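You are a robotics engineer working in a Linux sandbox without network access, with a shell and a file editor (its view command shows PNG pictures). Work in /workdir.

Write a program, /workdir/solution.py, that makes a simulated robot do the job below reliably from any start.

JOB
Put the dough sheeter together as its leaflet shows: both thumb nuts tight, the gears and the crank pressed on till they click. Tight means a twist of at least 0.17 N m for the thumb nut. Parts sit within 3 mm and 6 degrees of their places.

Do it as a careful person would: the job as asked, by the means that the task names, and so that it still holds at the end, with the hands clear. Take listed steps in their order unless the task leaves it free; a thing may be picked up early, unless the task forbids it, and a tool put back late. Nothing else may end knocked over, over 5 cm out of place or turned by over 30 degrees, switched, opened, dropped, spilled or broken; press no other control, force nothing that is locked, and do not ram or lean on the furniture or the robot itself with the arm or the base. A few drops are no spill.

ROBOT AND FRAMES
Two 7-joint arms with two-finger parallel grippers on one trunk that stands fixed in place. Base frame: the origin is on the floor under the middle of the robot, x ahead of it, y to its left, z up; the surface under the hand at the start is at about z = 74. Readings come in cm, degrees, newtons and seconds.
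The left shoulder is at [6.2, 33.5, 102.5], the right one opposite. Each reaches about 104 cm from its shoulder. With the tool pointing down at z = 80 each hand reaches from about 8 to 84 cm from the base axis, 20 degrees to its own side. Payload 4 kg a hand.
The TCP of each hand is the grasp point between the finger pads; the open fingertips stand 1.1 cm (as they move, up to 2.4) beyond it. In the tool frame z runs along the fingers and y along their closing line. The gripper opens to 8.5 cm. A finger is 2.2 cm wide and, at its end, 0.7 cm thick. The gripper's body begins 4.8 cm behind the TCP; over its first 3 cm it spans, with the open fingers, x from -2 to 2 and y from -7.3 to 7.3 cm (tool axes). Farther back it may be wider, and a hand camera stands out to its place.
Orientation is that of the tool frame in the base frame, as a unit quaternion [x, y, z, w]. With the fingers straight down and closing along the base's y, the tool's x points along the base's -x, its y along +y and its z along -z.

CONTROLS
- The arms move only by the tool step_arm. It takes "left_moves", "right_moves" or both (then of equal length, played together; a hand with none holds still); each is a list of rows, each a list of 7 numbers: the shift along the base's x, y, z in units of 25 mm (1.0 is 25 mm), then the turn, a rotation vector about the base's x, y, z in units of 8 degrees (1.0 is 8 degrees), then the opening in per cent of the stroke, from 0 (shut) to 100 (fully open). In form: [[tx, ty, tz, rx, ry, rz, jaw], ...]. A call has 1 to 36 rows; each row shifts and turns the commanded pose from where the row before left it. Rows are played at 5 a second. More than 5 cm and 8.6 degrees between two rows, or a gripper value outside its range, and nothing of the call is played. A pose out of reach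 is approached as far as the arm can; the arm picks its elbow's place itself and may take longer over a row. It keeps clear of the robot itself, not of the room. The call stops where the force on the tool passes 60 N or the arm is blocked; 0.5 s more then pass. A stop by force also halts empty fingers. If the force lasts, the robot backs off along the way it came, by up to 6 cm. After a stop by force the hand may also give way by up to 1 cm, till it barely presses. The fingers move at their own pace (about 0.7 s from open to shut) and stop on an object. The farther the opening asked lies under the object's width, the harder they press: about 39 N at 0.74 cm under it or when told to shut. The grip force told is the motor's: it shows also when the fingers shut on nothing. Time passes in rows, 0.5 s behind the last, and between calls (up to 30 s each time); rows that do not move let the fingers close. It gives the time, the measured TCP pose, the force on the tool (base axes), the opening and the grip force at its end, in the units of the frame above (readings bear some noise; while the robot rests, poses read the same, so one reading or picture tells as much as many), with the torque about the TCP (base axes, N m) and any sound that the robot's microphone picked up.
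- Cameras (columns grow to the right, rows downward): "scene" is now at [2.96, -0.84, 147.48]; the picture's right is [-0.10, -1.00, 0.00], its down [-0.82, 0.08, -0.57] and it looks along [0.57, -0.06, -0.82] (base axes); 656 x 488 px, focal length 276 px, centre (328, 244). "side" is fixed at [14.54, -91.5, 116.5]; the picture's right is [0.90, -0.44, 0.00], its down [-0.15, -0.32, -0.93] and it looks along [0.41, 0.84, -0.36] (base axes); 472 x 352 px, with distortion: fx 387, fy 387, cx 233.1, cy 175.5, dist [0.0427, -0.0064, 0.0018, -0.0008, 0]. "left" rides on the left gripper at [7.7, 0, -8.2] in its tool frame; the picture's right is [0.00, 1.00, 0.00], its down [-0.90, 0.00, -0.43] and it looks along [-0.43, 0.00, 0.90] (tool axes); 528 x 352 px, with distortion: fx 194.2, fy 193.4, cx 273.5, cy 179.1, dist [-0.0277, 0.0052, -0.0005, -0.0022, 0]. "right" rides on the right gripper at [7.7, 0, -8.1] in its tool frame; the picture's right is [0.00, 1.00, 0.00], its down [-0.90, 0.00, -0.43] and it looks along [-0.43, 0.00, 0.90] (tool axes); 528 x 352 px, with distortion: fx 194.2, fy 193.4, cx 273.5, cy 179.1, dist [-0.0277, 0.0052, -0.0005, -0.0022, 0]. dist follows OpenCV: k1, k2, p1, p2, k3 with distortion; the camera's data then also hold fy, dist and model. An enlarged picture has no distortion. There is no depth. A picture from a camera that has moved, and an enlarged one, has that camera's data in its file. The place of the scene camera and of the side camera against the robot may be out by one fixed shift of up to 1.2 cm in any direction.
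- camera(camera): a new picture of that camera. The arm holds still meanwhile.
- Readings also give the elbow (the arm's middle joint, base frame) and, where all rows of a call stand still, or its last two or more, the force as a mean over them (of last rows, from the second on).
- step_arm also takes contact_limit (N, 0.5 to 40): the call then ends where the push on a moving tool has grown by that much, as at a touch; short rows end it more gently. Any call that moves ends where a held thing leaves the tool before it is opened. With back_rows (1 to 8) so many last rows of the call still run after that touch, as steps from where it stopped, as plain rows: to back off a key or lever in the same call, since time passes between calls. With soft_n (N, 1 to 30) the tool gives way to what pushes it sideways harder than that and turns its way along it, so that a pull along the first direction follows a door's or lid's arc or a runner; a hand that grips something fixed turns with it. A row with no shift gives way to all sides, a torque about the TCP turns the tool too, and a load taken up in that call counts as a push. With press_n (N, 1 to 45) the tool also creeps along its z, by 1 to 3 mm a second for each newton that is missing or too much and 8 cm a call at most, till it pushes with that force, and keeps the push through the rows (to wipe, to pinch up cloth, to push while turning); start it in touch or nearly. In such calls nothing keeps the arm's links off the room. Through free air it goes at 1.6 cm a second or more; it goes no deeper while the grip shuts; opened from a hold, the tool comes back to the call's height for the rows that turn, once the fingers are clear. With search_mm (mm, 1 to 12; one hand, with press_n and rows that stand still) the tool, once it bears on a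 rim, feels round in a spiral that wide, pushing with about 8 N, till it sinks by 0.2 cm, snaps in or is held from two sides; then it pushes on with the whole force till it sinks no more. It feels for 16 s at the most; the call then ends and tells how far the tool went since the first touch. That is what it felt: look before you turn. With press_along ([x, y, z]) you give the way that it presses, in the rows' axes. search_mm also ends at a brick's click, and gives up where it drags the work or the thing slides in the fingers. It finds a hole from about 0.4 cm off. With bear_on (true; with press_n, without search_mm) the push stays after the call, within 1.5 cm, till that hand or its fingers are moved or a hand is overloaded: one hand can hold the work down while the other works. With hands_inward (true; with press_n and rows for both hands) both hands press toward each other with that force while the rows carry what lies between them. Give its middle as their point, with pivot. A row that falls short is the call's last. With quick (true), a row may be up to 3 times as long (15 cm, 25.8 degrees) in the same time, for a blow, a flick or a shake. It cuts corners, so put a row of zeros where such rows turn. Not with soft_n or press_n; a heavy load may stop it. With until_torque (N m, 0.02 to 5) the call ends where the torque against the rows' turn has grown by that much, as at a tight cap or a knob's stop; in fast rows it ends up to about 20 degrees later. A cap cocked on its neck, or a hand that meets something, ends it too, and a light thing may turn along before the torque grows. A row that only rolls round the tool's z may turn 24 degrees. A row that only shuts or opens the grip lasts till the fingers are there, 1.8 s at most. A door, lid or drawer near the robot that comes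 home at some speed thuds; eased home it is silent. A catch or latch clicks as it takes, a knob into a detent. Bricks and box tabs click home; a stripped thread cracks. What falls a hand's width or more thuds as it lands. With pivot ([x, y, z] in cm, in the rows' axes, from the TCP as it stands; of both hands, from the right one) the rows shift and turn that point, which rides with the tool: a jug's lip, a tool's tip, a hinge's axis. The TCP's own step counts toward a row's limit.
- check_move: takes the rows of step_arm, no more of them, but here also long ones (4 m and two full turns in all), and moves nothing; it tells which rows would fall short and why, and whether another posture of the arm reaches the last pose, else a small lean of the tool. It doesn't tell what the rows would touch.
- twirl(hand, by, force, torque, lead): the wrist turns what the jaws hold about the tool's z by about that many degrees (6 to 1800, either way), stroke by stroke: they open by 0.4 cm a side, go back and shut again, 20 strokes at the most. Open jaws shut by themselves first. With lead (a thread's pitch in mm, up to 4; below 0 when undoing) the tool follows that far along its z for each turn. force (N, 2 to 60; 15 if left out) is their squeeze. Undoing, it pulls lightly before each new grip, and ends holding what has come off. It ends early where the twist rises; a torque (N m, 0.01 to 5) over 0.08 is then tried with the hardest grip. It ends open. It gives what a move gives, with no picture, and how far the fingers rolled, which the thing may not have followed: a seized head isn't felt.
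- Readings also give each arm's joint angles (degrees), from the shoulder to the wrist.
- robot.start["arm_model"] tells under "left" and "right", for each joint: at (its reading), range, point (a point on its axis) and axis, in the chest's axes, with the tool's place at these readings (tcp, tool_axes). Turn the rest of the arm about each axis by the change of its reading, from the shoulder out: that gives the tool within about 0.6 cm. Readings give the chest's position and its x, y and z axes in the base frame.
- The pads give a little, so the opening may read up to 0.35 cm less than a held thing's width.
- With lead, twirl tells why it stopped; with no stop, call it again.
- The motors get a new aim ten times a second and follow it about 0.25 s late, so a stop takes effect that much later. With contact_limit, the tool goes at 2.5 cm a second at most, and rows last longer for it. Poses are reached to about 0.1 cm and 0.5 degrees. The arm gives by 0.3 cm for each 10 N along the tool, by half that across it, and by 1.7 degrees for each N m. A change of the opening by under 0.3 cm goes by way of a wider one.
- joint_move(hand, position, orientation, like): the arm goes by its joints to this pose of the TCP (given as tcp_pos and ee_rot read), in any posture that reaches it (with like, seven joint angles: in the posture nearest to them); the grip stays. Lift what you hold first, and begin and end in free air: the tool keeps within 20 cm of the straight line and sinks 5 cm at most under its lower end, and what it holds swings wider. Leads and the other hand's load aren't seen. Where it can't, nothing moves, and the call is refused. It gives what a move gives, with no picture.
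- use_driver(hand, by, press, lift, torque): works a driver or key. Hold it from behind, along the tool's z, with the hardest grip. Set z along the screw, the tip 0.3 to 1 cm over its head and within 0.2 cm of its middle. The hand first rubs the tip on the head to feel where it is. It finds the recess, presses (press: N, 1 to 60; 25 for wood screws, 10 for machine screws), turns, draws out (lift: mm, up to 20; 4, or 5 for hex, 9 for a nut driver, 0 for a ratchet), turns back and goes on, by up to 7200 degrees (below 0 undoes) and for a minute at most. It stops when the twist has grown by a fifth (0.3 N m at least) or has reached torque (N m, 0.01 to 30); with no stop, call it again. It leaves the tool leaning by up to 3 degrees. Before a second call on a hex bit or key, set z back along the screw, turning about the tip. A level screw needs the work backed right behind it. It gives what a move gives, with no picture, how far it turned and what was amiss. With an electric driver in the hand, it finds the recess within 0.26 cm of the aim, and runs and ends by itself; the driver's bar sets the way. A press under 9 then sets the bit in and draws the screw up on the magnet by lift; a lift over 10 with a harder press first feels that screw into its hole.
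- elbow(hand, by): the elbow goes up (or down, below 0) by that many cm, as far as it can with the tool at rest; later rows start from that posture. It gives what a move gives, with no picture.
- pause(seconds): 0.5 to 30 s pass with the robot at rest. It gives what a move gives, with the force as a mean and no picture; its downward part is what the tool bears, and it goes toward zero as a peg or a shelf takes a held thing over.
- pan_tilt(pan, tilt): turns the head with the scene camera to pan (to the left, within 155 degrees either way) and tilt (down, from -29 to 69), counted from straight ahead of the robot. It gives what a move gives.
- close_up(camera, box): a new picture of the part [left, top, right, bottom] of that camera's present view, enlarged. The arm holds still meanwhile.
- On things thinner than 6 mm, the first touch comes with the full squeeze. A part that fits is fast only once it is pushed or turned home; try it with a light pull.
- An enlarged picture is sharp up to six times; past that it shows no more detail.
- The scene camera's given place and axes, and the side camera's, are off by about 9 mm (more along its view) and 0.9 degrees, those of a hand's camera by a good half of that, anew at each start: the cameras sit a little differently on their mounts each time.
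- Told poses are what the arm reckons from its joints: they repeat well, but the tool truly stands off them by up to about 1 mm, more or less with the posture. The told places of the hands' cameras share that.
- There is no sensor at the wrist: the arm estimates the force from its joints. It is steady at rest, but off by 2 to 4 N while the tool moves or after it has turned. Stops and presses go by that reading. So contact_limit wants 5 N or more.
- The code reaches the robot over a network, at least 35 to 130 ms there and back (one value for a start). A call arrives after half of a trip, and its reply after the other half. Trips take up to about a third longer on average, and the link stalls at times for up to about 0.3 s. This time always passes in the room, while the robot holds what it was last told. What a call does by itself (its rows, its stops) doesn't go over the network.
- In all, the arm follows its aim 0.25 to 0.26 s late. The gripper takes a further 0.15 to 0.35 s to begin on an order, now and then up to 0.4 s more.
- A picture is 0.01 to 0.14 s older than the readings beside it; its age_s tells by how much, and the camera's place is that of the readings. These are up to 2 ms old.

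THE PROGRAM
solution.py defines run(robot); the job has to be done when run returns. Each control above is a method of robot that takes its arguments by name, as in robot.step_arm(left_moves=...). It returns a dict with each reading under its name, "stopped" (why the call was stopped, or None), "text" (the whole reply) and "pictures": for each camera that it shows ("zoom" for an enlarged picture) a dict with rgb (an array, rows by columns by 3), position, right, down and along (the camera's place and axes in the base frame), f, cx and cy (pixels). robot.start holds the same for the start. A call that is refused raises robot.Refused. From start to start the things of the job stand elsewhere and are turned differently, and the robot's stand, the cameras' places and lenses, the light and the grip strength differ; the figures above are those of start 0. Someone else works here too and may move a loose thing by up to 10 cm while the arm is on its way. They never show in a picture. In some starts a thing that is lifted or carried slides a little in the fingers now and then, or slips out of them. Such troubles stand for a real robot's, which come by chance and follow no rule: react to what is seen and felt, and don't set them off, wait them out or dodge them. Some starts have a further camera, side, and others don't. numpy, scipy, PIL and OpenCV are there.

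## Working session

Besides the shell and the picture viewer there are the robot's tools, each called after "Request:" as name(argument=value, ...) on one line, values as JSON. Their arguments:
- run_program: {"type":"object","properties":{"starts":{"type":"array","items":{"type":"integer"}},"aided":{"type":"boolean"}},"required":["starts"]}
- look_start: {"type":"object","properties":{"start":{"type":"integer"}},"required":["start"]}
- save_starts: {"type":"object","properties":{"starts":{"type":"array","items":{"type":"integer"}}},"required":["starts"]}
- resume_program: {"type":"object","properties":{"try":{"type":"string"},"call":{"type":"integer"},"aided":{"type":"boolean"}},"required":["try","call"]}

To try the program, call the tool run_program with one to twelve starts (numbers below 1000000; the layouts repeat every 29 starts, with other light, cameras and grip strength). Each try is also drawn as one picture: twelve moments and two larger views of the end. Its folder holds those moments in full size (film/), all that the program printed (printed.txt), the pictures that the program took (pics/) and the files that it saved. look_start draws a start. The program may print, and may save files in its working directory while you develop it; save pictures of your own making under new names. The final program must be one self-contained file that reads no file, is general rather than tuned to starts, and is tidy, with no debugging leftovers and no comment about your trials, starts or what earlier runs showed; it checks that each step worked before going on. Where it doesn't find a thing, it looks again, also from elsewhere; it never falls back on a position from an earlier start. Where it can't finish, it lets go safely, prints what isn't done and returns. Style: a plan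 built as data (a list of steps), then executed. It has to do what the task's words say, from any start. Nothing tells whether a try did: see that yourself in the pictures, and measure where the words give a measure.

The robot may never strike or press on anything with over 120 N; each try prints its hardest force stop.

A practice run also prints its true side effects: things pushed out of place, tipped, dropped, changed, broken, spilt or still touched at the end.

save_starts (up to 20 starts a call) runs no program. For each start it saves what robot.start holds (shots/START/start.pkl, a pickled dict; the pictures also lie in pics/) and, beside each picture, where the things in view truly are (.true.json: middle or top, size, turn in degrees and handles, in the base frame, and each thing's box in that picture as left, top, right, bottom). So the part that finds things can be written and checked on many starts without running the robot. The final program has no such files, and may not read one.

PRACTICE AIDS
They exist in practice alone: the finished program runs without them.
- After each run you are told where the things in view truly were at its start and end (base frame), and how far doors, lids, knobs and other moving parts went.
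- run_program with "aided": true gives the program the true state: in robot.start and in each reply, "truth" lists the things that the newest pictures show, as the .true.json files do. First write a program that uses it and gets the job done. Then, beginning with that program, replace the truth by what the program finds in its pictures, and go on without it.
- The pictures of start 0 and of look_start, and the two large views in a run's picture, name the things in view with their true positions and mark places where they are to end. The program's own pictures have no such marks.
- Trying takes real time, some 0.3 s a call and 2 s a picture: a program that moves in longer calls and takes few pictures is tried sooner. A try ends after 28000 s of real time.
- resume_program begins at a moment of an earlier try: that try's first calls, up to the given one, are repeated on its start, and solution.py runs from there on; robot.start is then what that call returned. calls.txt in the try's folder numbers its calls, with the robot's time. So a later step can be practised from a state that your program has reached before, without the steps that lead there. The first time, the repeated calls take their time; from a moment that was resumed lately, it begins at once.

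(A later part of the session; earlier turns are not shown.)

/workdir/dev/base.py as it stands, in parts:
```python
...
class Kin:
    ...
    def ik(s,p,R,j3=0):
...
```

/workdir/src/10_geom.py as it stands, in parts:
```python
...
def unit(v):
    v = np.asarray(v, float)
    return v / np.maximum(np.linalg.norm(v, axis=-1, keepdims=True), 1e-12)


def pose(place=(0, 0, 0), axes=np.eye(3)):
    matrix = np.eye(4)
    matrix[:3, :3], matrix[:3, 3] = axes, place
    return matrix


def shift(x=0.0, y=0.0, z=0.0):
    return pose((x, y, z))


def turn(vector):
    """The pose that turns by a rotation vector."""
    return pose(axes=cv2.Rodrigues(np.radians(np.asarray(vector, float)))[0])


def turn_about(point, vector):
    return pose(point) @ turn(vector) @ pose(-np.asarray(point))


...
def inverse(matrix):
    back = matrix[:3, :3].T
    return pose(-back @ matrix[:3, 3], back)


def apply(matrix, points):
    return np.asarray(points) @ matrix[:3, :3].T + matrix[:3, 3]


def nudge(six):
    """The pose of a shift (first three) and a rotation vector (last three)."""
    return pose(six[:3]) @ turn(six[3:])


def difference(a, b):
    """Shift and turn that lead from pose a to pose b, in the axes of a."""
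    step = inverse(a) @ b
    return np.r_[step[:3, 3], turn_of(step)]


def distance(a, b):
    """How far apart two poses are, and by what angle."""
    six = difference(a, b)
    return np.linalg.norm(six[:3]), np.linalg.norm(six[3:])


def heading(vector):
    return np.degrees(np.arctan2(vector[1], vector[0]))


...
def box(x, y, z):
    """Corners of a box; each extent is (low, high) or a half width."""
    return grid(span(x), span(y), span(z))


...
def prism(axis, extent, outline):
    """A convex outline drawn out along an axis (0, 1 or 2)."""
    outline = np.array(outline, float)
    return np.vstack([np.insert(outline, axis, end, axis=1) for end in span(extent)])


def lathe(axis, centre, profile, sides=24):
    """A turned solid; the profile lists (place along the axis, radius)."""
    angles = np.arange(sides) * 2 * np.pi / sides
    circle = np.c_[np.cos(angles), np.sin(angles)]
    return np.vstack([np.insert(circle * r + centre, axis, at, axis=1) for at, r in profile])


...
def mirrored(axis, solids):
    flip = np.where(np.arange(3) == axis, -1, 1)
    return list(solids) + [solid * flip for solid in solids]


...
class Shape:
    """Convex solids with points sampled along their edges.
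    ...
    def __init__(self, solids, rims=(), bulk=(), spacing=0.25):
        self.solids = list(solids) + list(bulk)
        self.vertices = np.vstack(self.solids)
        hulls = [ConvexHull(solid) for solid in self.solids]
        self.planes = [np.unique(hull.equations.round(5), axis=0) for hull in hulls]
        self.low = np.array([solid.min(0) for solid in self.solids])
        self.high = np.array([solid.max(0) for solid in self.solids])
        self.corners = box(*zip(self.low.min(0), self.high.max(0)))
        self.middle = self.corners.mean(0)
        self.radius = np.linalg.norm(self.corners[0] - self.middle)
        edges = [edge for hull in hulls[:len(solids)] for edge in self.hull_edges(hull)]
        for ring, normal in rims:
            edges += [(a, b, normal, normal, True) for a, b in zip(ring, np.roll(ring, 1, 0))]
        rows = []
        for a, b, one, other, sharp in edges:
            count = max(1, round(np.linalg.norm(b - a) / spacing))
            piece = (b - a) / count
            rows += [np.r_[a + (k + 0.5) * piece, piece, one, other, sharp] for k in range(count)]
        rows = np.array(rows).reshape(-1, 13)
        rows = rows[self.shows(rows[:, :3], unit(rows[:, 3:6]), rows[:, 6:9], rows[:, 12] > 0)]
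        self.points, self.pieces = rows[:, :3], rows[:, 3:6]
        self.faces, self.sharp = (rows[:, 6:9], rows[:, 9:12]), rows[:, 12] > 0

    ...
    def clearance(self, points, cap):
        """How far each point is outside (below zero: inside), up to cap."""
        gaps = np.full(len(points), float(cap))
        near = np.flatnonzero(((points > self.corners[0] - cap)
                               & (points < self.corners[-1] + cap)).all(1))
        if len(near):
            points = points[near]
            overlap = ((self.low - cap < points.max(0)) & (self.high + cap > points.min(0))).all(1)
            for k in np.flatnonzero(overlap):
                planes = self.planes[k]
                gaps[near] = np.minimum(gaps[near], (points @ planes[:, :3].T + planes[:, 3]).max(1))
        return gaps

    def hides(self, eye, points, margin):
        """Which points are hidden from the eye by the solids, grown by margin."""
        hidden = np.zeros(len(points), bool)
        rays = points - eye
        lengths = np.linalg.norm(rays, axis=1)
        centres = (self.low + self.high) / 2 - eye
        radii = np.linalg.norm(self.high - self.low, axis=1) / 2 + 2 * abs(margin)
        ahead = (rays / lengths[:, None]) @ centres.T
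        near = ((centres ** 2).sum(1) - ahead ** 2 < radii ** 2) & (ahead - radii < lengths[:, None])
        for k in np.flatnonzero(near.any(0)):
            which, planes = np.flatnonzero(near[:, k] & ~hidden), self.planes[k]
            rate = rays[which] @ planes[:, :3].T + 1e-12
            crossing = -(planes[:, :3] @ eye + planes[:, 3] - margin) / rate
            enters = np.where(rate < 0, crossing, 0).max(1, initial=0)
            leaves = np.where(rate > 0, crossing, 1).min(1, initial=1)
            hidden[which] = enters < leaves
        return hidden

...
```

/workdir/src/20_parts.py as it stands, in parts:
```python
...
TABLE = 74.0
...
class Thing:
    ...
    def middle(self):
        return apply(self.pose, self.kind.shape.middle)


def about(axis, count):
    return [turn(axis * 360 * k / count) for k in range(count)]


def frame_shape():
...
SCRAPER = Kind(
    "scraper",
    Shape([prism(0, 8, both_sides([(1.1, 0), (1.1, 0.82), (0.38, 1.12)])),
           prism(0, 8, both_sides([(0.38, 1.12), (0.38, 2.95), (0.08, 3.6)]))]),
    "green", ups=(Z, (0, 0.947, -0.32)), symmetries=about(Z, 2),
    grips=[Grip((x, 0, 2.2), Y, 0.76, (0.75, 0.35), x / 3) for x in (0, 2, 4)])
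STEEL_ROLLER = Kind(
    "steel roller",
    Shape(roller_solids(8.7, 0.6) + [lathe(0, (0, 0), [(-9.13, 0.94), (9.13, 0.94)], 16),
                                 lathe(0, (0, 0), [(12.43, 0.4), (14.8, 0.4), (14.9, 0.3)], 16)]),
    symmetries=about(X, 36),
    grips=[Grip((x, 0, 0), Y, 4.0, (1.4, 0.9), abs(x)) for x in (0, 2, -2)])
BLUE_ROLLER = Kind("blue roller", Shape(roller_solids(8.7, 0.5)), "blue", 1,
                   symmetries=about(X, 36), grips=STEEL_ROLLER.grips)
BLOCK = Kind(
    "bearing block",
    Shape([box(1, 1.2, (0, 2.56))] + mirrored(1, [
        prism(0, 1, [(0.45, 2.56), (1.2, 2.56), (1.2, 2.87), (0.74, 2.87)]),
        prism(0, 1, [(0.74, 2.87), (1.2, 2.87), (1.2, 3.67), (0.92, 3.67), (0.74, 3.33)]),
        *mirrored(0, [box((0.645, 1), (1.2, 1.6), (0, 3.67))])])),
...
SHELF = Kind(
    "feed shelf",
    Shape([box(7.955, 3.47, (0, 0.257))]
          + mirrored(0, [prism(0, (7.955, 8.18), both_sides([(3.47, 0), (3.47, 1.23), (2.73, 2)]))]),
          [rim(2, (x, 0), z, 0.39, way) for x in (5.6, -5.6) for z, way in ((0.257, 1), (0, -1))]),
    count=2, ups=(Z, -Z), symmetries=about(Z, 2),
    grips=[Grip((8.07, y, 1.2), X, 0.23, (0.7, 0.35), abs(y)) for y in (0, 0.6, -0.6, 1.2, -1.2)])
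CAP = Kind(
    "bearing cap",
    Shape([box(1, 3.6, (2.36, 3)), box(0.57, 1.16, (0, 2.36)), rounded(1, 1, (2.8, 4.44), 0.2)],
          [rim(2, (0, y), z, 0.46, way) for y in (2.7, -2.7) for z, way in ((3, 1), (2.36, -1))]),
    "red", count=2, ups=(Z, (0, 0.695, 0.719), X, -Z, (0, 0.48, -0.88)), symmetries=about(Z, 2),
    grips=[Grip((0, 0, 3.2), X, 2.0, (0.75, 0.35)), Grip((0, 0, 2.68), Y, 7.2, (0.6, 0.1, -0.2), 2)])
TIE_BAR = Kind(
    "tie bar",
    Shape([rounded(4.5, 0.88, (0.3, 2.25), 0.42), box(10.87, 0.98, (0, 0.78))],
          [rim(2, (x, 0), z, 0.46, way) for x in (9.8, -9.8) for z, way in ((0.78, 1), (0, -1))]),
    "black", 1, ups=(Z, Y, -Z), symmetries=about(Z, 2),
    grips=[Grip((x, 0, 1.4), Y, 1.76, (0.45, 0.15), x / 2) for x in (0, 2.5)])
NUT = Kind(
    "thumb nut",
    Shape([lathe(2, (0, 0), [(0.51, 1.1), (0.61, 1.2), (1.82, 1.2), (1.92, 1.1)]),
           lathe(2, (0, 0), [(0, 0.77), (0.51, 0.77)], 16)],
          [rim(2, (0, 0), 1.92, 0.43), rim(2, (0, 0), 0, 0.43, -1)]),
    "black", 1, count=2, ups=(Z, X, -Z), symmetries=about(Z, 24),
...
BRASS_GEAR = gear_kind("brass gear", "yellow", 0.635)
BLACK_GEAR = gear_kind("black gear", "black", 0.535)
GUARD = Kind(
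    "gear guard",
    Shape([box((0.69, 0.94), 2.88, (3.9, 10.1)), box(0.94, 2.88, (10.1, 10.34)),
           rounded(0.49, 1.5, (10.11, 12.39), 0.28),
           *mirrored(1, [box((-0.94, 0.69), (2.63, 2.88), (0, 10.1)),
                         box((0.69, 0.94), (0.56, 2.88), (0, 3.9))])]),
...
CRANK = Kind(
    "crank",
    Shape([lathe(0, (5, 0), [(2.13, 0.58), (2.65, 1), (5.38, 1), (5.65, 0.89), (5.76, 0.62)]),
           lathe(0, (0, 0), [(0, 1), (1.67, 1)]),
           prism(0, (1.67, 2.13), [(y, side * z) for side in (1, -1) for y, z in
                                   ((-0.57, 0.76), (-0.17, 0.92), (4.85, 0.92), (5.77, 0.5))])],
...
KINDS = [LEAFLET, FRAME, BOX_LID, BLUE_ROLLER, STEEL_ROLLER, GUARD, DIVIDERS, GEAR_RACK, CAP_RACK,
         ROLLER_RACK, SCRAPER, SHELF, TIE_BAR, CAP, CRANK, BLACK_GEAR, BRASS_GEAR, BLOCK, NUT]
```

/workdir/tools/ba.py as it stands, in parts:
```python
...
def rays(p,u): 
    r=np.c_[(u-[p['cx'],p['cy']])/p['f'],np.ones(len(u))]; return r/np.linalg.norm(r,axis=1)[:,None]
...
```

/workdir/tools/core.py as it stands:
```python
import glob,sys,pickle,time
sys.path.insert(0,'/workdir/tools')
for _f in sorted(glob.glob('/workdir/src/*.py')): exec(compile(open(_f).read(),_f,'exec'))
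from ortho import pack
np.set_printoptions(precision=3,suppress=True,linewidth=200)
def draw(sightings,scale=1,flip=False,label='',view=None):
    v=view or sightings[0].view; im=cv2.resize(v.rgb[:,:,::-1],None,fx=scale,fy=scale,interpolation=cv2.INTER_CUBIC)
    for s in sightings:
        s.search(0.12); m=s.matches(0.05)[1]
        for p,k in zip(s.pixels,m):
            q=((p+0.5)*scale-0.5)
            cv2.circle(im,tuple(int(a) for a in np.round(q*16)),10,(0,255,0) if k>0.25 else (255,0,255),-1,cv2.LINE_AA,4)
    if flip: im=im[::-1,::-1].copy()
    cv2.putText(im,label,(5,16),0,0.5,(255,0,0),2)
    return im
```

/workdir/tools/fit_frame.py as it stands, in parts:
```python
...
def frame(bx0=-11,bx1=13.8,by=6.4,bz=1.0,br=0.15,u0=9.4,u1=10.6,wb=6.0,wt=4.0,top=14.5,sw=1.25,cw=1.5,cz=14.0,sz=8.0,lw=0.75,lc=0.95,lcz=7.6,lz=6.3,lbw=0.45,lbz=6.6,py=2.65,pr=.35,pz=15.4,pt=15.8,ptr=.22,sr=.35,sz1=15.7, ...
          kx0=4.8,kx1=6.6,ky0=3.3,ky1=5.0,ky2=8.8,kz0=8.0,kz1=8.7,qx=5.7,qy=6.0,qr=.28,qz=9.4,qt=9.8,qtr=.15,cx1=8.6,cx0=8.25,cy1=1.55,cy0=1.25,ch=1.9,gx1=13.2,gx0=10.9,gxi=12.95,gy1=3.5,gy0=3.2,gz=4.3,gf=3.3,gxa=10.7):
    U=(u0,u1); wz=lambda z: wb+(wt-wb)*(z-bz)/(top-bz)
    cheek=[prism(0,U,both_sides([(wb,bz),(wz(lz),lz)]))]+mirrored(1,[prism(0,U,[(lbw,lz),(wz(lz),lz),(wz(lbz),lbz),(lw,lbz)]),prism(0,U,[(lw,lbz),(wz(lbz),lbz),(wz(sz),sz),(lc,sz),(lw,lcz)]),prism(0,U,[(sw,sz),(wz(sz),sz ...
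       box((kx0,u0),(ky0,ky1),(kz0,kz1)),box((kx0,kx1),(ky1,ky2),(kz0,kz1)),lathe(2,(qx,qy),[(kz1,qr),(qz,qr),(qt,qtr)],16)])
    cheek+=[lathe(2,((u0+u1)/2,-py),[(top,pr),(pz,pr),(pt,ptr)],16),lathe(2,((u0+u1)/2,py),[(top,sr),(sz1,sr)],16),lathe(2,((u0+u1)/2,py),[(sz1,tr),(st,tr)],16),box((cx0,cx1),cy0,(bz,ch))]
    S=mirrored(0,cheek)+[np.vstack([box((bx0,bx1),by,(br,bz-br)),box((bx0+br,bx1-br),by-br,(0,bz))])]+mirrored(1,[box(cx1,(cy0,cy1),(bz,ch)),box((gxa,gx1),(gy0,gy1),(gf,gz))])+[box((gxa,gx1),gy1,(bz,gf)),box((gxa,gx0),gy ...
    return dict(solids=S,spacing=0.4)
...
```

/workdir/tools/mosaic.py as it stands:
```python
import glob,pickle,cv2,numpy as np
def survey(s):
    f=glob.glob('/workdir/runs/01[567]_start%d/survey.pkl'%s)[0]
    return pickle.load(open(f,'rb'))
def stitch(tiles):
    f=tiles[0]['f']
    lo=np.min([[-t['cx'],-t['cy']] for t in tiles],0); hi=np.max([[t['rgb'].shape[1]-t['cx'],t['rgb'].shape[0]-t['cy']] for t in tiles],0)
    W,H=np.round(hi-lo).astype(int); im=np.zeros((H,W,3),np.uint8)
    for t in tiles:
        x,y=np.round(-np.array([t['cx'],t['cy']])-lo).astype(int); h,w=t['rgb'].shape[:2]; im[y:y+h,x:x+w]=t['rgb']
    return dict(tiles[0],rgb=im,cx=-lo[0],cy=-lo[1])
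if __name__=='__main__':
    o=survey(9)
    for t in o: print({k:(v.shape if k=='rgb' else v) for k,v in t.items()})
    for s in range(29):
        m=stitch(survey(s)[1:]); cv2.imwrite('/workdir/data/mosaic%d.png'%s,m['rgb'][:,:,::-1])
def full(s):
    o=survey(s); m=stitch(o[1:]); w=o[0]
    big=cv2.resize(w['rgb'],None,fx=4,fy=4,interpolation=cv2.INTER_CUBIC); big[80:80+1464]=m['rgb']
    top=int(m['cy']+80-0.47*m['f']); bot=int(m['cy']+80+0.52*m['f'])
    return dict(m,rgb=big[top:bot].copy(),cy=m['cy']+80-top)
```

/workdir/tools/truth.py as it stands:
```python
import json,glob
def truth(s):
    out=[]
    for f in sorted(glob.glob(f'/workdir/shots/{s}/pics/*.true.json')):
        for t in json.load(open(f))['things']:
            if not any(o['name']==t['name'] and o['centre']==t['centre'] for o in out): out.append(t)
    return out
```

```bash
cd /workdir && cat > src/50_arm.py <<'EOF'


# ---------------------------------------------------------------------------
# The robot's build
# ---------------------------------------------------------------------------

HANDS = ("left", "right")
STROKE = 8.5
DOWN = turn(180 * Y)
CAMERA_MOUNT = shift(7.7, 0, -8.1) @ turn(-25.5 * Y) @ turn(90 * Z)

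# The left arm; the right one is its mirror image.
SHOULDER = np.array([6.0, 33.0, 102.5])
UPPER_ARM, FOREARM, WRIST, SIDE_STEP = 42.08, 31.45, 30.95, 2.45
JOINT_RANGE = np.array([(-150, 150), (-60, 110), (-90, 90), (14, 142), (-160, 160), (-113, 113), (-168, 168)])
MIRROR = {"left": np.eye(4), "right": np.diag([1.0, -1, 1, 1])}


def fingertip(opening):
    """How far the fingertips stand beyond the TCP."""
    return math.sqrt(5.75 ** 2 - (opening / 2 - 0.57) ** 2) - 3.3


def finger_solids(opening):
    y, z = opening / 2, fingertip(opening)
    knee, high = 6.4 + 0.14 * opening, -5.9 + 0.27 * opening
    return mirrored(1, [
        box(1.1, (y, y + 0.7), (z - 3.75, z)),
        box(0.7, (y + 0.7, y + 1.3), (z - 3.75, z - 0.6)),
        prism(0, 1.5, [(y + 0.7, z - 3), (y + 1.5, z - 3), (y + 3.2, z - 4.3), (y + 3.2, z - 5.6), (y, z - 5.6)]),
        prism(0, 1.6, [(y + 1, z - 5.6), (y + 3.1, z - 5.2), (knee, high), (knee - 0.4, -9.5), (3, -10)]),
        prism(0, 2.05, [(y, z - 3.8), (y + 1.5, z - 3.8), (2.4, -8), (0.5, -8)])]) + [box(2, 3.9, (-8, -4.8))]


@functools.cache
def fingers_shape(opening):
    return Shape([], bulk=finger_solids(opening))


@functools.cache
def hand_shape(opening):
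    """The gripper with its camera and the wrist, in the tool's frame."""
    return Shape(finger_solids(opening) + [
        lathe(2, (0, 0), [(-7.6, 3.4), (-9.5, 4.1), (-15, 4.1)], 12), box((-5.8, -3), 2.2, (-12.3, -8)),
        box((3, 10.2), 1.7, (-12, -7.7)), box((0, 8.3), 5.2, (-17.5, -13.7)),
        lathe(2, (0, 0), [(-15, 4.9), (-36, 4.9)], 12)], spacing=0.4)


def joints_for(hand, tools):
    """Joint angles, with the elbow up, for an array of tool poses."""
    tools = MIRROR[hand] @ np.asarray(tools) @ MIRROR[hand]
    x, y, z = np.moveaxis(tools[..., :3, 3] - WRIST * tools[..., :3, 2] - SHOULDER, -1, 0)
    out = np.sqrt(np.maximum(x ** 2 + y ** 2 - SIDE_STEP ** 2, 1))
    swing = np.arctan2(y, x) - np.arctan2(SIDE_STEP, out)
    bend = np.arccos(np.clip((out ** 2 + z ** 2 - UPPER_ARM ** 2 - FOREARM ** 2)
                             / (2 * UPPER_ARM * FOREARM), -1, 1))
    lean = np.arctan2(out, z) - np.arctan2(FOREARM * np.sin(bend), UPPER_ARM + FOREARM * np.cos(bend))
    forearm = Rotation.from_euler("ZY", np.c_[swing.ravel(), (lean + bend).ravel()]).inv()
    rest = forearm.as_matrix().reshape(*x.shape, 3, 3) @ tools[..., :3, :3]
    way = np.where(rest[..., 0, 2] < -0.5 * abs(rest[..., 1, 2]), -1, 1)
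    return np.degrees(np.stack([
        -swing, lean, 0 * x, bend, np.arctan2(way * rest[..., 1, 2], way * rest[..., 0, 2]),
        way * np.arccos(np.clip(rest[..., 2, 2], -1, 1)),
        np.arctan2(-way * rest[..., 2, 1], way * rest[..., 2, 0])], axis=-1))


def arm_at(hand, joints):
    """The elbow's place and the tool's pose at these joint angles."""
    a, b, c, d, e, f, g = joints
    elbow = pose(SHOULDER) @ turn(-a * Z) @ turn(b * Y) @ shift(0, SIDE_STEP, UPPER_ARM) @ turn(c * Z)
    tool = (elbow @ turn(d * Y) @ shift(z=FOREARM) @ turn(e * Z) @ turn(f * Y)
            @ shift(z=WRIST) @ turn((g + 180) * Z))
    return (MIRROR[hand] @ elbow)[:3, 3], MIRROR[hand] @ tool @ MIRROR[hand]


def leeway(hand, tools):
    """How many degrees the tightest joint has left; below zero the pose is out of reach."""
    joints = joints_for(hand, tools)
    return np.minimum(joints - JOINT_RANGE[:, 0], JOINT_RANGE[:, 1] - joints).min(-1)


def followable(hand, path):
    """Whether the arm can go along these poses without taking another posture."""
    jumps = abs(np.diff(joints_for(hand, path), axis=0))
    return leeway(hand, path).min() > 0 and jumps.max(initial=0) < 40
EOF
cat > src/60_route.py <<'EOF'


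# ---------------------------------------------------------------------------
# Planning how to carry a part
# ---------------------------------------------------------------------------

CLEAR_HEIGHT = TABLE + 20.5
LEAST_GAP = 0.12
STEEPEST_TILT = 62
BLOCKER_COST = 20


@dataclass
class Grasp:
    pose: np.ndarray        # of the tool, in the part's frame
    width: float
    cost: float


@dataclass
class Berth:
    """Where a part is taken from or brought to: equivalent poses, and the straight way out."""
    poses: list
    way: np.ndarray = field(default_factory=lambda: 3 * Z)
    mates: tuple = ()       # the things that the part is meant to touch on that way


@dataclass
class Visit:
    """How a hand calls at a berth. Both paths lead from the berth up into free air."""
    cost: float
    pose: np.ndarray = None
    opening: float = 0.0
    empty: list = None
    loaded: list = None
    blockers: list = field(default_factory=list)


@dataclass
class Route:
    cost: float
    hand: str
    grasp: Grasp
    visits: list

    @property
    def blockers(self):
        return [thing for visit in self.visits for thing in visit.blockers]


def gap(shape, path, thing, cap=1.0):
    """The least distance, up to cap, between a thing and a shape that goes along a path."""
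    other = thing.kind.shape
    path = inverse(thing.pose) @ np.asarray(path).reshape(-1, 4, 4)
    axes, places = path[:, :3, :3], path[:, None, :3, 3]
    near = shape.clearance(((other.middle - places) @ axes)[:, 0], other.radius + 2 * cap) < other.radius + cap
    if not near.any():
        return cap
    axes, places = axes[near], places[near]
    return min(other.clearance((shape.feelers @ axes.swapaxes(1, 2) + places).reshape(-1, 3), cap).min(),
               shape.clearance(((other.feelers - places) @ axes).reshape(-1, 3), cap).min())


def lowest(shape, where):
    return (shape.vertices @ where[2, :3]).min() + where[2, 3]


def between(start, end, stride=2.0, angle=8.0):
    """Poses on the straight way from start (left out) to end."""
    length, turned = distance(start, end)
    count = max(1, math.ceil(length / stride), math.ceil(turned / angle))
    return [start @ nudge(difference(start, end) * k / count) for k in range(1, count + 1)]


@functools.cache
def grasps(kind):
    found = []
    for grip, pitch in itertools.product(kind.grips, range(-180, 180, 15)):
        level = turn((heading(grip.axis) - 90) * Z) @ DOWN
        for rank, depth in enumerate(grip.depths):
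            tool = pose(grip.point) @ turn(pitch * grip.axis) @ level @ shift(z=depth - fingertip(grip.width))
            if gap(hand_shape(grip.width + 0.1), tool @ shift(z=0.08), Thing(kind, np.eye(4))) > 0.02:
                found += [Grasp(tool @ flip, grip.width, grip.cost + 0.8 * rank) for flip in about(Z, 2)]
    return found


def climb(hand, tool, load=None):
    """Poses that lead up into free air, leaning outward where the arm's reach asks for it."""
    path = []
    while (min(lowest(fingers_shape(2), tool), lowest(load[0], tool @ load[1]) if load else math.inf)
           < CLEAR_HEIGHT):
        tool = shift(z=2) @ tool
        outward = unit((tool[:3, 3] - apply(MIRROR[hand], SHOULDER)) * [1, 1, 0])
        for _ in range(5):
            if leeway(hand, tool) < 1:
                tool = turn_about(tool[:3, 3], 2 * np.cross(outward, Z)) @ tool
        path.append(tool)
    return path


def strain(hand, tools):
    """The cost of holding the tool so: it rises with tilt, and near the joints' ends."""
    tilt = np.degrees(np.arccos(np.clip(-tools[..., 2, 2], -1, 1)))
    spare = leeway(hand, tools)
    cost = (tilt / 22) ** 2 + np.maximum(1 - spare / 20, 0) ** 2
    return np.where((spare > 0) & (tilt < STEEPEST_TILT), cost, np.inf)


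def visit(hand, kind, grasp, where, berth, things):
    """Work out the paths to and from one pose of a berth, and what they cost."""
    tool, load, failed = where @ grasp.pose, (kind.shape, inverse(grasp.pose)), Visit(math.inf)
    openings = [round(min(grasp.width + extra, STROKE), 1) for extra in (1.5, 0.7)]
    if lowest(hand_shape(openings[1]), tool) < TABLE + 0.15:
        return failed
    things = sorted(things, key=lambda thing: np.linalg.norm(thing.middle - tool[:3, 3]) - thing.kind.shape.radius)
    if any(not thing.loose and gap(hand_shape(openings[1]), tool, thing) < LEAST_GAP for thing in things):
        return failed
    room = [min(gap(hand_shape(opening), tool, thing) for thing in things) for opening in openings]
    opening = openings[int(room[0] < min(0.5, room[1] - 0.1))]
    empty = [tool] + between(tool, tool @ shift(z=-8), 1.4)
    empty += climb(hand, empty[-1])
    if not followable(hand, empty):
        return failed
    best = failed
    for way in [berth.way] + [4 * Z - 8 * tool[:3, 2]] * (not berth.mates and bool(tool[2, 2] > -0.95)):
        loaded = [tool] + between(tool, pose(way) @ tool, 1.4)
        loaded += climb(hand, loaded[-1], load)
        if not followable(hand, loaded):
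            continue
        carried = np.array(loaded) @ load[1]
        leaning = carried[abs(carried[:, :3, :3] - where[:3, :3]).max((1, 2)) > 1e-3]
        result, least = Visit(0.0, where, opening, empty, loaded), 1.0
        for thing in things:
            space = gap(hand_shape(opening), empty + loaded[1:], thing)
            if thing in berth.mates:
                hits = gap(kind.shape, leaning, thing) < 0.3
            else:
                hits = gap(kind.shape, carried[0 if berth.mates else 1:], thing) < (0.3 if berth.mates else -0.1)
            if space >= LEAST_GAP and not hits:
                least = min(least, space)
            elif thing.loose:
                result.blockers.append(thing)
            else:
                break
        else:
            result.cost = 4 * (1 - least) ** 2 + BLOCKER_COST * len(result.blockers) + (way is not berth.way)
            best = min(best, result, key=lambda option: option.cost)
            if not result.blockers:
                break
    return best


def best_route(kind, berths, things, hand_costs, limit=math.inf):
    """The cheapest grasp that serves at all the berths, or None."""
    options = []
    held = np.array([grasp.pose for grasp in grasps(kind)])
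    for hand, hand_cost in hand_costs.items():
        strains = [strain(hand, np.array(berth.poses) @ held[:, None]) for berth in berths]
        options += [(hand_cost + grasp.cost + sum(row.min() for row in rows), hand, grasp, rows)
                    for grasp, *rows in zip(grasps(kind), *strains)]
    best = None
    for cost, hand, grasp, rows in sorted(options, key=lambda option: option[0]):
        if cost >= limit:
            break
        visits = []
        for berth, row in zip(berths, rows):
            cost -= row.min()
            chosen = Visit(limit - cost)
            for k in np.argsort(row):
                if row[k] >= chosen.cost - 0.3:
                    break
                option = visit(hand, kind, grasp, berth.poses[k], berth, things)
                option.cost += row[k]
                chosen = min(chosen, option, key=lambda entry: entry.cost)
            if chosen.pose is None:
                break
            cost += chosen.cost
            visits.append(chosen)
        else:
            best, limit = Route(cost, hand, grasp, visits), cost - 0.3
    return best
EOF
cat > src/80_plan.py <<'EOF'


# ---------------------------------------------------------------------------
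# The job, in the leaflet's order
# ---------------------------------------------------------------------------

@dataclass(eq=False)
class Step:
    """Fit one part. seat and way are in the frame's axes; the part comes in from seat + way."""
    text: str
    kind: Kind
    seat: tuple
    way: np.ndarray
    finish: str = "rest"    # "rest", "screw" or "click"
    spins: bool = False     # it may go on turned any way about its shaft


PLAN = [
    Step("lay the scraper in the base's channel", SCRAPER, (0, 0, 1.45), 2.5 * Z),
    Step("lay the steel roller in the lower slots", STEEL_ROLLER, (0, 0, 7.2), 3.5 * Z),
    Step("slide a bearing block in at the gear end", BLOCK, (9.8, 0, 8.2), 7.5 * Z),
    Step("slide a bearing block in at the far end", BLOCK, (-9.8, 0, 8.2), 7.5 * Z),
    Step("lay the blue roller on the blocks", BLUE_ROLLER, (0, 0, 11.46), 5 * Z),
    Step("set a feed shelf on the pins of the studs' side", SHELF, (0, 6, 8.58), 2.2 * Z),
    Step("set a feed shelf on the pins of the other side", SHELF, (0, -6, 8.58), 2.2 * Z),
    Step("set a bearing cap on the gear end", CAP, (9.8, 0, 12.26), 4.5 * Z),
    Step("set a bearing cap on the far end", CAP, (-9.8, 0, 12.26), 4.5 * Z),
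    Step("lay the tie bar over the studs", TIE_BAR, (0, 2.7, 15.27), 3.8 * Z),
    Step("screw a thumb nut tight at the gear end", NUT, (9.8, 2.7, 16.07), 3 * Z, "screw"),
    Step("screw a thumb nut tight at the far end", NUT, (-9.8, 2.7, 16.07), 3 * Z, "screw"),
    Step("press the brass gear on the steel roller", BRASS_GEAR, (11.7, 0, 7.2), 4.8 * X, "click"),
    Step("press the black gear on the blue roller", BLACK_GEAR, (11.7, 0, 11.46), 2.6 * X, "click"),
    Step("stand the gear guard in its pocket", GUARD, (12.05, 0, 4.0), 10.7 * Z),
    Step("press the crank on the steel roller", CRANK, (13.28, 0, 7.2), 2.8 * X, "click", spins=True),
]
EOF
python3 - <<'EOF'
p='/workdir/src/10_geom.py'; s=open(p).read()
s=s.replace('''        self.faces, self.sharp =''','''        self.feelers = np.vstack([self.vertices, self.points[np.unique(
            np.floor(self.points / 0.45), axis=0, return_index=True)[1]]])
        self.faces, self.sharp =''')
open(p,'w').write(s)
p='/workdir/src/20_parts.py'; s=open(p).read()
s=s.replace('''        return apply(self.pose, self.kind.shape.middle)
''','''        return apply(self.pose, self.kind.shape.middle)

    @property
    def loose(self):
        """Whether it is a part that still has to be fitted."""
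        return bool(self.kind.grips) and self.seat is None
''').replace("0.23, (0.7, 0.35)","0.23, (0.7, 0.35, 0)")
open(p,'w').write(s)
EOF
cat > /tmp/m.py <<'EOF'
import sys; sys.path.insert(0,'/workdir/tools')
from core import *
T=pose([43.89,2.22,77.92])@turn(-99.24*Z)@DOWN; q=joints_for('left',T); print(q,arm_at('left',q)[1]-T)
T=pose([30,-60,105])@turn(90*Z)@DOWN; print(joints_for('right',T))
T=pose([50,-20,85])@turn([20,-30,50])@DOWN; q=joints_for('right',T); print(q,abs(arm_at('right',q)[1]-T).max())
import importlib.util
ns={}; exec(open('/workdir/dev/base.py').read(),ns); print(ns['Kin'](pickle.load(open('/workdir/shots/9/start.pkl','rb')),'right').ik(T[:3,3],T[:3,:3])); print(ns['CAMR']-CAMERA_MOUNT[:3,:3])
t=time.time(); print(len(hand_shape(3).feelers),time.time()-t)
for k in KINDS:
    t=time.time(); print(k.name,len(k.shape.feelers),len(grasps(k)),round(time.time()-t,1),end='; ')
EOF
python3 /tmp/m.py; echo; cat /tmp/tfind.txt
```

```text
[  41.965   43.191    0.      97.428   -0.      39.38  -122.725] [[-0.  0.  0.  0.]
 [ 0.  0. -0.  0.]
 [ 0.  0.  0.  0.]
 [ 0.  0.  0.  0.]]
[-44.478   7.773   0.     97.422  -0.     74.805 -45.522]
[  0.325  30.55    0.    123.789 -79.474  29.969 -55.988] 2.1316282072803006e-14
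[ -3.857  30.609   0.    123.693 -76.269  31.752 -55.316]
[[-0.     0.    -0.001]
 [ 0.    -0.     0.   ]
 [-0.    -0.001 -0.   ]]
1807 0.40154242515563965
leaflet 400 0 0.0; frame 2802 0 0.0; box lid 348 0 0.0; blue roller 1348 138 0.8; steel roller 1476 136 0.2; gear guard 474 136 1.7; divider rack 428 0 0.0; gear rack 468 0 0.0; cap rack 272 0 0.0; roller rack 440 0 0.0; scraper 412 36 0.5; feed shelf 264 110 1.3; tie bar 408 16 1.7; bearing cap 276 224 1.7; crank 448 68 0.0; black gear 408 288 0.7; brass gear 400 288 0.2; bearing block 248 240 0.7; thumb nut 236 48 0.4; 
   lea fra lid blu ste gua div grk crk rrk scr she she tie cap cap cra bla bra blo blo nut nut
 0 39  60  62  56  81  72  44  53  61  84  59  64  63  62  71  55  60  64  48  68  62  86  85   38s
 1 80  54  48  56  76  32  50  49  49  79  52  66  49  46  57  48  49  55  46  60  49  77  69   41s
 3 85  46  64  55+ 75+ 69+ 51  46  62  78  62+ 68+ 58+ 55+ 59+ 36+ 54  60+ 45+ 59+ 54+ 80+ 76+  29s
 2 75  55  50  54  75  56  48  46  45  64  63  53  51  44  65  59  55  64  47  59  53  80  77   34s
 4 84  56  46  51  75  62  50  49  66  80  63  60  52  54  69  68  53  63  45  64  58  77  76   31s
 5 88  54  46  54  77  69  47  50  67  79  58  61  54  49  75  46  50  59  50  56  54  82  81   32s
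 6 65  52  52  55+ 59+ 62+ 50  54  65  64  65+ 71+ 62+ 51+ 62  58  51  62+ 45+ 53  53  67  64   34s
 7 69  54  58  53  71  65  50  49  63  79  72  55  55  51  68  62  52  61  44  59  50  79  76   32s
 9 79  55  59  55  78  72  45  53  66  88  71  67  60  58  72  68  60  68  53  71  53  86  84   29s
 8 65  47  62  50+ 75+ 55+ 51  51  65  79  74+ 66+ 58+ 63+ 76+ 36+ 50  59+ 46+ 59+ 23* 77+ 76+  32s
11 86  54  48  59  78  51  53  50  55  82  71  56  55  58  61  56  48  54  45  63  50  78  77   30s
10 79  55  40  50  77  70  24  50  63  74  61  63  57  43  69  58  53  58  52  57  52  73  71   35s
12 50  56  60  58+ 66  57  41  52  66  76  66  67  64  53  72  68  61  67  44  67  64  84  82   27s
13 61  57  38  52  76  58  48  50  68  79  69  58  56  51  67  66  53  59  49  60  56  80  35*  33s
14 70  55  64  53  79  78  49  50  62  77  71  67  63  51  69  54  45  67  45  68  61  84  83   26s
15 80  54  51  54  77  68  29  53  61  80  65  60  58  73  63  40  50  60  43  60  60  77  40   22s
16 59  59  46  56  78  65  36  38  65  86  56  67  67  54  71  71  60  69  36  69  51  87  82   32s
17 82  60  49  60  85  62  47  55  67  87  69  63  60  49  64  61  59  59  50  67  58  87  81   38s
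```

```bash
cd /workdir && python3 - <<'EOF'
p='/workdir/src/10_geom.py'; s=open(p).read()
a=s.index("        gaps = np.full(len(points), float(cap))"); b=s.index("    def hides")
s=s[:a]+'''        def within(places, low, high):
            return np.flatnonzero(((places > low[:, None] - cap) & (places < high[:, None] + cap)).all(0))

        gaps, points = np.full(len(points), float(cap)), np.ascontiguousarray(points.T)
        near = within(points, self.corners[0], self.corners[-1])
        if len(near):
            points = points.take(near, 1)
            around = ((self.low - cap < points.max(1)) & (self.high + cap > points.min(1))).all(1)
            for k in np.flatnonzero(around):
                close, planes = within(points, self.low[k], self.high[k]), self.planes[k]
                outside = (planes[:, :3] @ points.take(close, 1) + planes[:, 3:]).max(0)
                gaps[near[close]] = np.minimum(gaps[near[close]], outside)
        return gaps

'''+s[b:]
s=s.replace('''            rate = rays[which] @ planes[:, :3].T + 1e-12
            crossing = -(planes[:, :3] @ eye + planes[:, 3] - margin) / rate
            enters = np.where(rate < 0, crossing, 0).max(1, initial=0)
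            leaves = np.where(rate > 0, crossing, 1).min(1, initial=1)''','''            rate = planes[:, :3] @ rays[which].T + 1e-12
            crossing = -(planes[:, :3] @ eye + planes[:, 3] - margin)[:, None] / rate
            enters = np.where(rate < 0, crossing, 0).max(0, initial=0)
            leaves = np.where(rate > 0, crossing, 1).min(0, initial=1)''')
open(p,'w').write(s)
EOF
while pgrep -f tfind.py >/dev/null; do sleep 5; done; tail -9 /tmp/tfind.txt; nohup python3 tools/tplan.py > /tmp/tplan.txt 2>&1 &
sleep 400; cat /tmp/tplan.txt
```

```text
20 70  56  40  55  81  65  47  50  60  85  61  67  58  52  74  68  56  65  53  62  59  86  84   54s
21 61  52  66  60  85  63  47  50  68  77  74  69  64  53  76  73  43  68  45  70  63  87  87   51s
22 67  53  61  57+ 75  71  49  53  63  75  80  66  62* 52  72  56  59  67  45  65  55  87  79   23s
23 73  47  63  51  80  70  49  48  66  72  71  64  59  53  67  55  59  64  41  56  31  79  73   27s
24 81  54  64  57  75  58  46  51  55  76  74  59  58  57  69  63  53  60  43  60  59  83  83   27s
25 33  53  70  57+ 67  56  50  48  67  75  67  75  69  51  72  68  54  62  44  65  56  84  81   26s
27 69  53  52  44+ 62  56  50  45  63  78  72  55  52  48  63  62  52  63  49  63  54  65  54   32s
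26 47  58  58  56  82  72  44  53  67  87  78  61  59  55  73  71  62  65  43  60  59  85  85   34s
28 44  59  59  57  78  67  46  51  47  88  67  62  59  54  70  68  61  66  45  64  60  84  82   28s
 1 l1 l2 r2 r2 l0 l3 r22[guard] r0 l2 l3 r2 !TURN l0 r4 r4 r13 <crank:> 17s
 0 l1 l1 r2 l2 l1 r3 r3 r0 l1 r0 r0 l0 <gear:SEAT> r6 <guard:SEAT> r2 21s
 2 l1 l3 l2 r6 l0 l3 r3 l0 l4 l0 l0 l0 r4 r4 <guard:> <crank:PICK> 14s
 3 l1 l2 l2 l2 l0 l3 l3 r0 r2 l0 l0 l1 r4 r3 l4 r1 14s
 4 l1 l1 l2 r3 l0 r3 r3 r0 l3 l0 l0 l0 r4 r3 r4 r1 12s
 5 l1 l24[roller] l2 l3 l1 r3 l3 l0 l0 l0 l0 l0 r4 r3 l4 r1 18s
 6 l1 l25[roller] l2 l3 l0 l3 l3 l0 l1 l0 l0 l0 r4 r4 r4 r1 16s
 7 l2 l3 l2 l2 l0 r3 r3 l0 l1 l0 l0 r1 r4 r3 r4 r1 16s
 8 r1 l4 l2 l8 l0 l3 r3 l0 <cap:> l0 r0 l1 r5 r4 r4 r1 22s
 9 l1 l5 l2 l2 l0 l3 r3 r3 l3 l0 l0 l0 l4 r4 r4 r1 21s
10 l1 l1 l12 l2 l0 l3 r3 l5 l0 l0 l3 !TURN r2 <gear:SEAT> <gear:SEAT> <guard:SEAT> <crank:SEATPICK> 15s
11 r1 l3 l2 l8 l0 l3 r3 l2 l3 l0 l0 l0 r4 r3 <guard:> r1 16s
12 l1 r5 r2 r2 l0 l3 l3 l0 r1 l0 r0 r1 r4 r4 r4 r1 20s
13 l1 l2 l2 r2 l0 l3 r3 r0 l0 l0 r1 r1 r5 r3 r4 r1 16s
14 l1 l5 r2 l2 l0 l3 l2 l0 l1 l0 l0 l0 l5 l4 r4 r1 16s
15 l1 l2 l2 l2 l0 r3 l3 l0 l0 r0 r0 l0 r5 r4 r4 r1 12s
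17 l1 l1 l2 l6 l0 l3 r3 l0 l5 l1 l1 r3 !TURN r5 r4 r4 r1 15s
16 l1 l1 r2 l9 l0 l3 r3 r0 l0 l0 r0 r1 r24[guard] r4 r4 r1 26s
18 l1 l3 r2 l3 l0 l3 l3 l0 l6 l0 l0 l0 r24[guard] r4 l4 r1 30s
19 l1 l1 r2 l2 l0 r3 r3 l0 r2 r0 l0 l1 r6 r6 r6 r1 20s
20 l1 l1 r2 l2 l0 l3 r3 r0 l0 l0 l1 l0 r4 r4 r4 r1 8s
21 l1 l1 l2 l2 l0 l3 l3 l0 l1 l0 l0 l0 r4 r3 <guard:> r1 15s
22 l2 l1 r2 r2 l0 l3 l2 r0 l3 l0 l0 l0 r4 r3 l4 r1 12s
23 l1 l2 l2 l2 l1 l3 l3 l0 l13 l0 r0 l0 l4 r3 r4 r1 15s
24 l1 l3 r2 l2 l0 l3 r3 l0 l2 l0 l0 l0 r4 r3 l4 r1 14s
25 l2 l1 l2 r2 l0 l3 l3 l0 l1 l0 l0 l0 r4 r3 <guard:> r1 11s
26 l2 l2 l2 r13 l0 r3 l3 r0 l1 l0 l0 r0 r4 r4 r4 r1 15s
27 l1 l1 l2 l2 l0 r3 l3 r0 l1 l0 l0 r0 l5 r3 r4 r1 14s
28 l1 l25[roller] r2 l3 l0 r3 l2 l0 l2 l0 l0 l0 r4 r4 <guard:PICK> r1 21s
```

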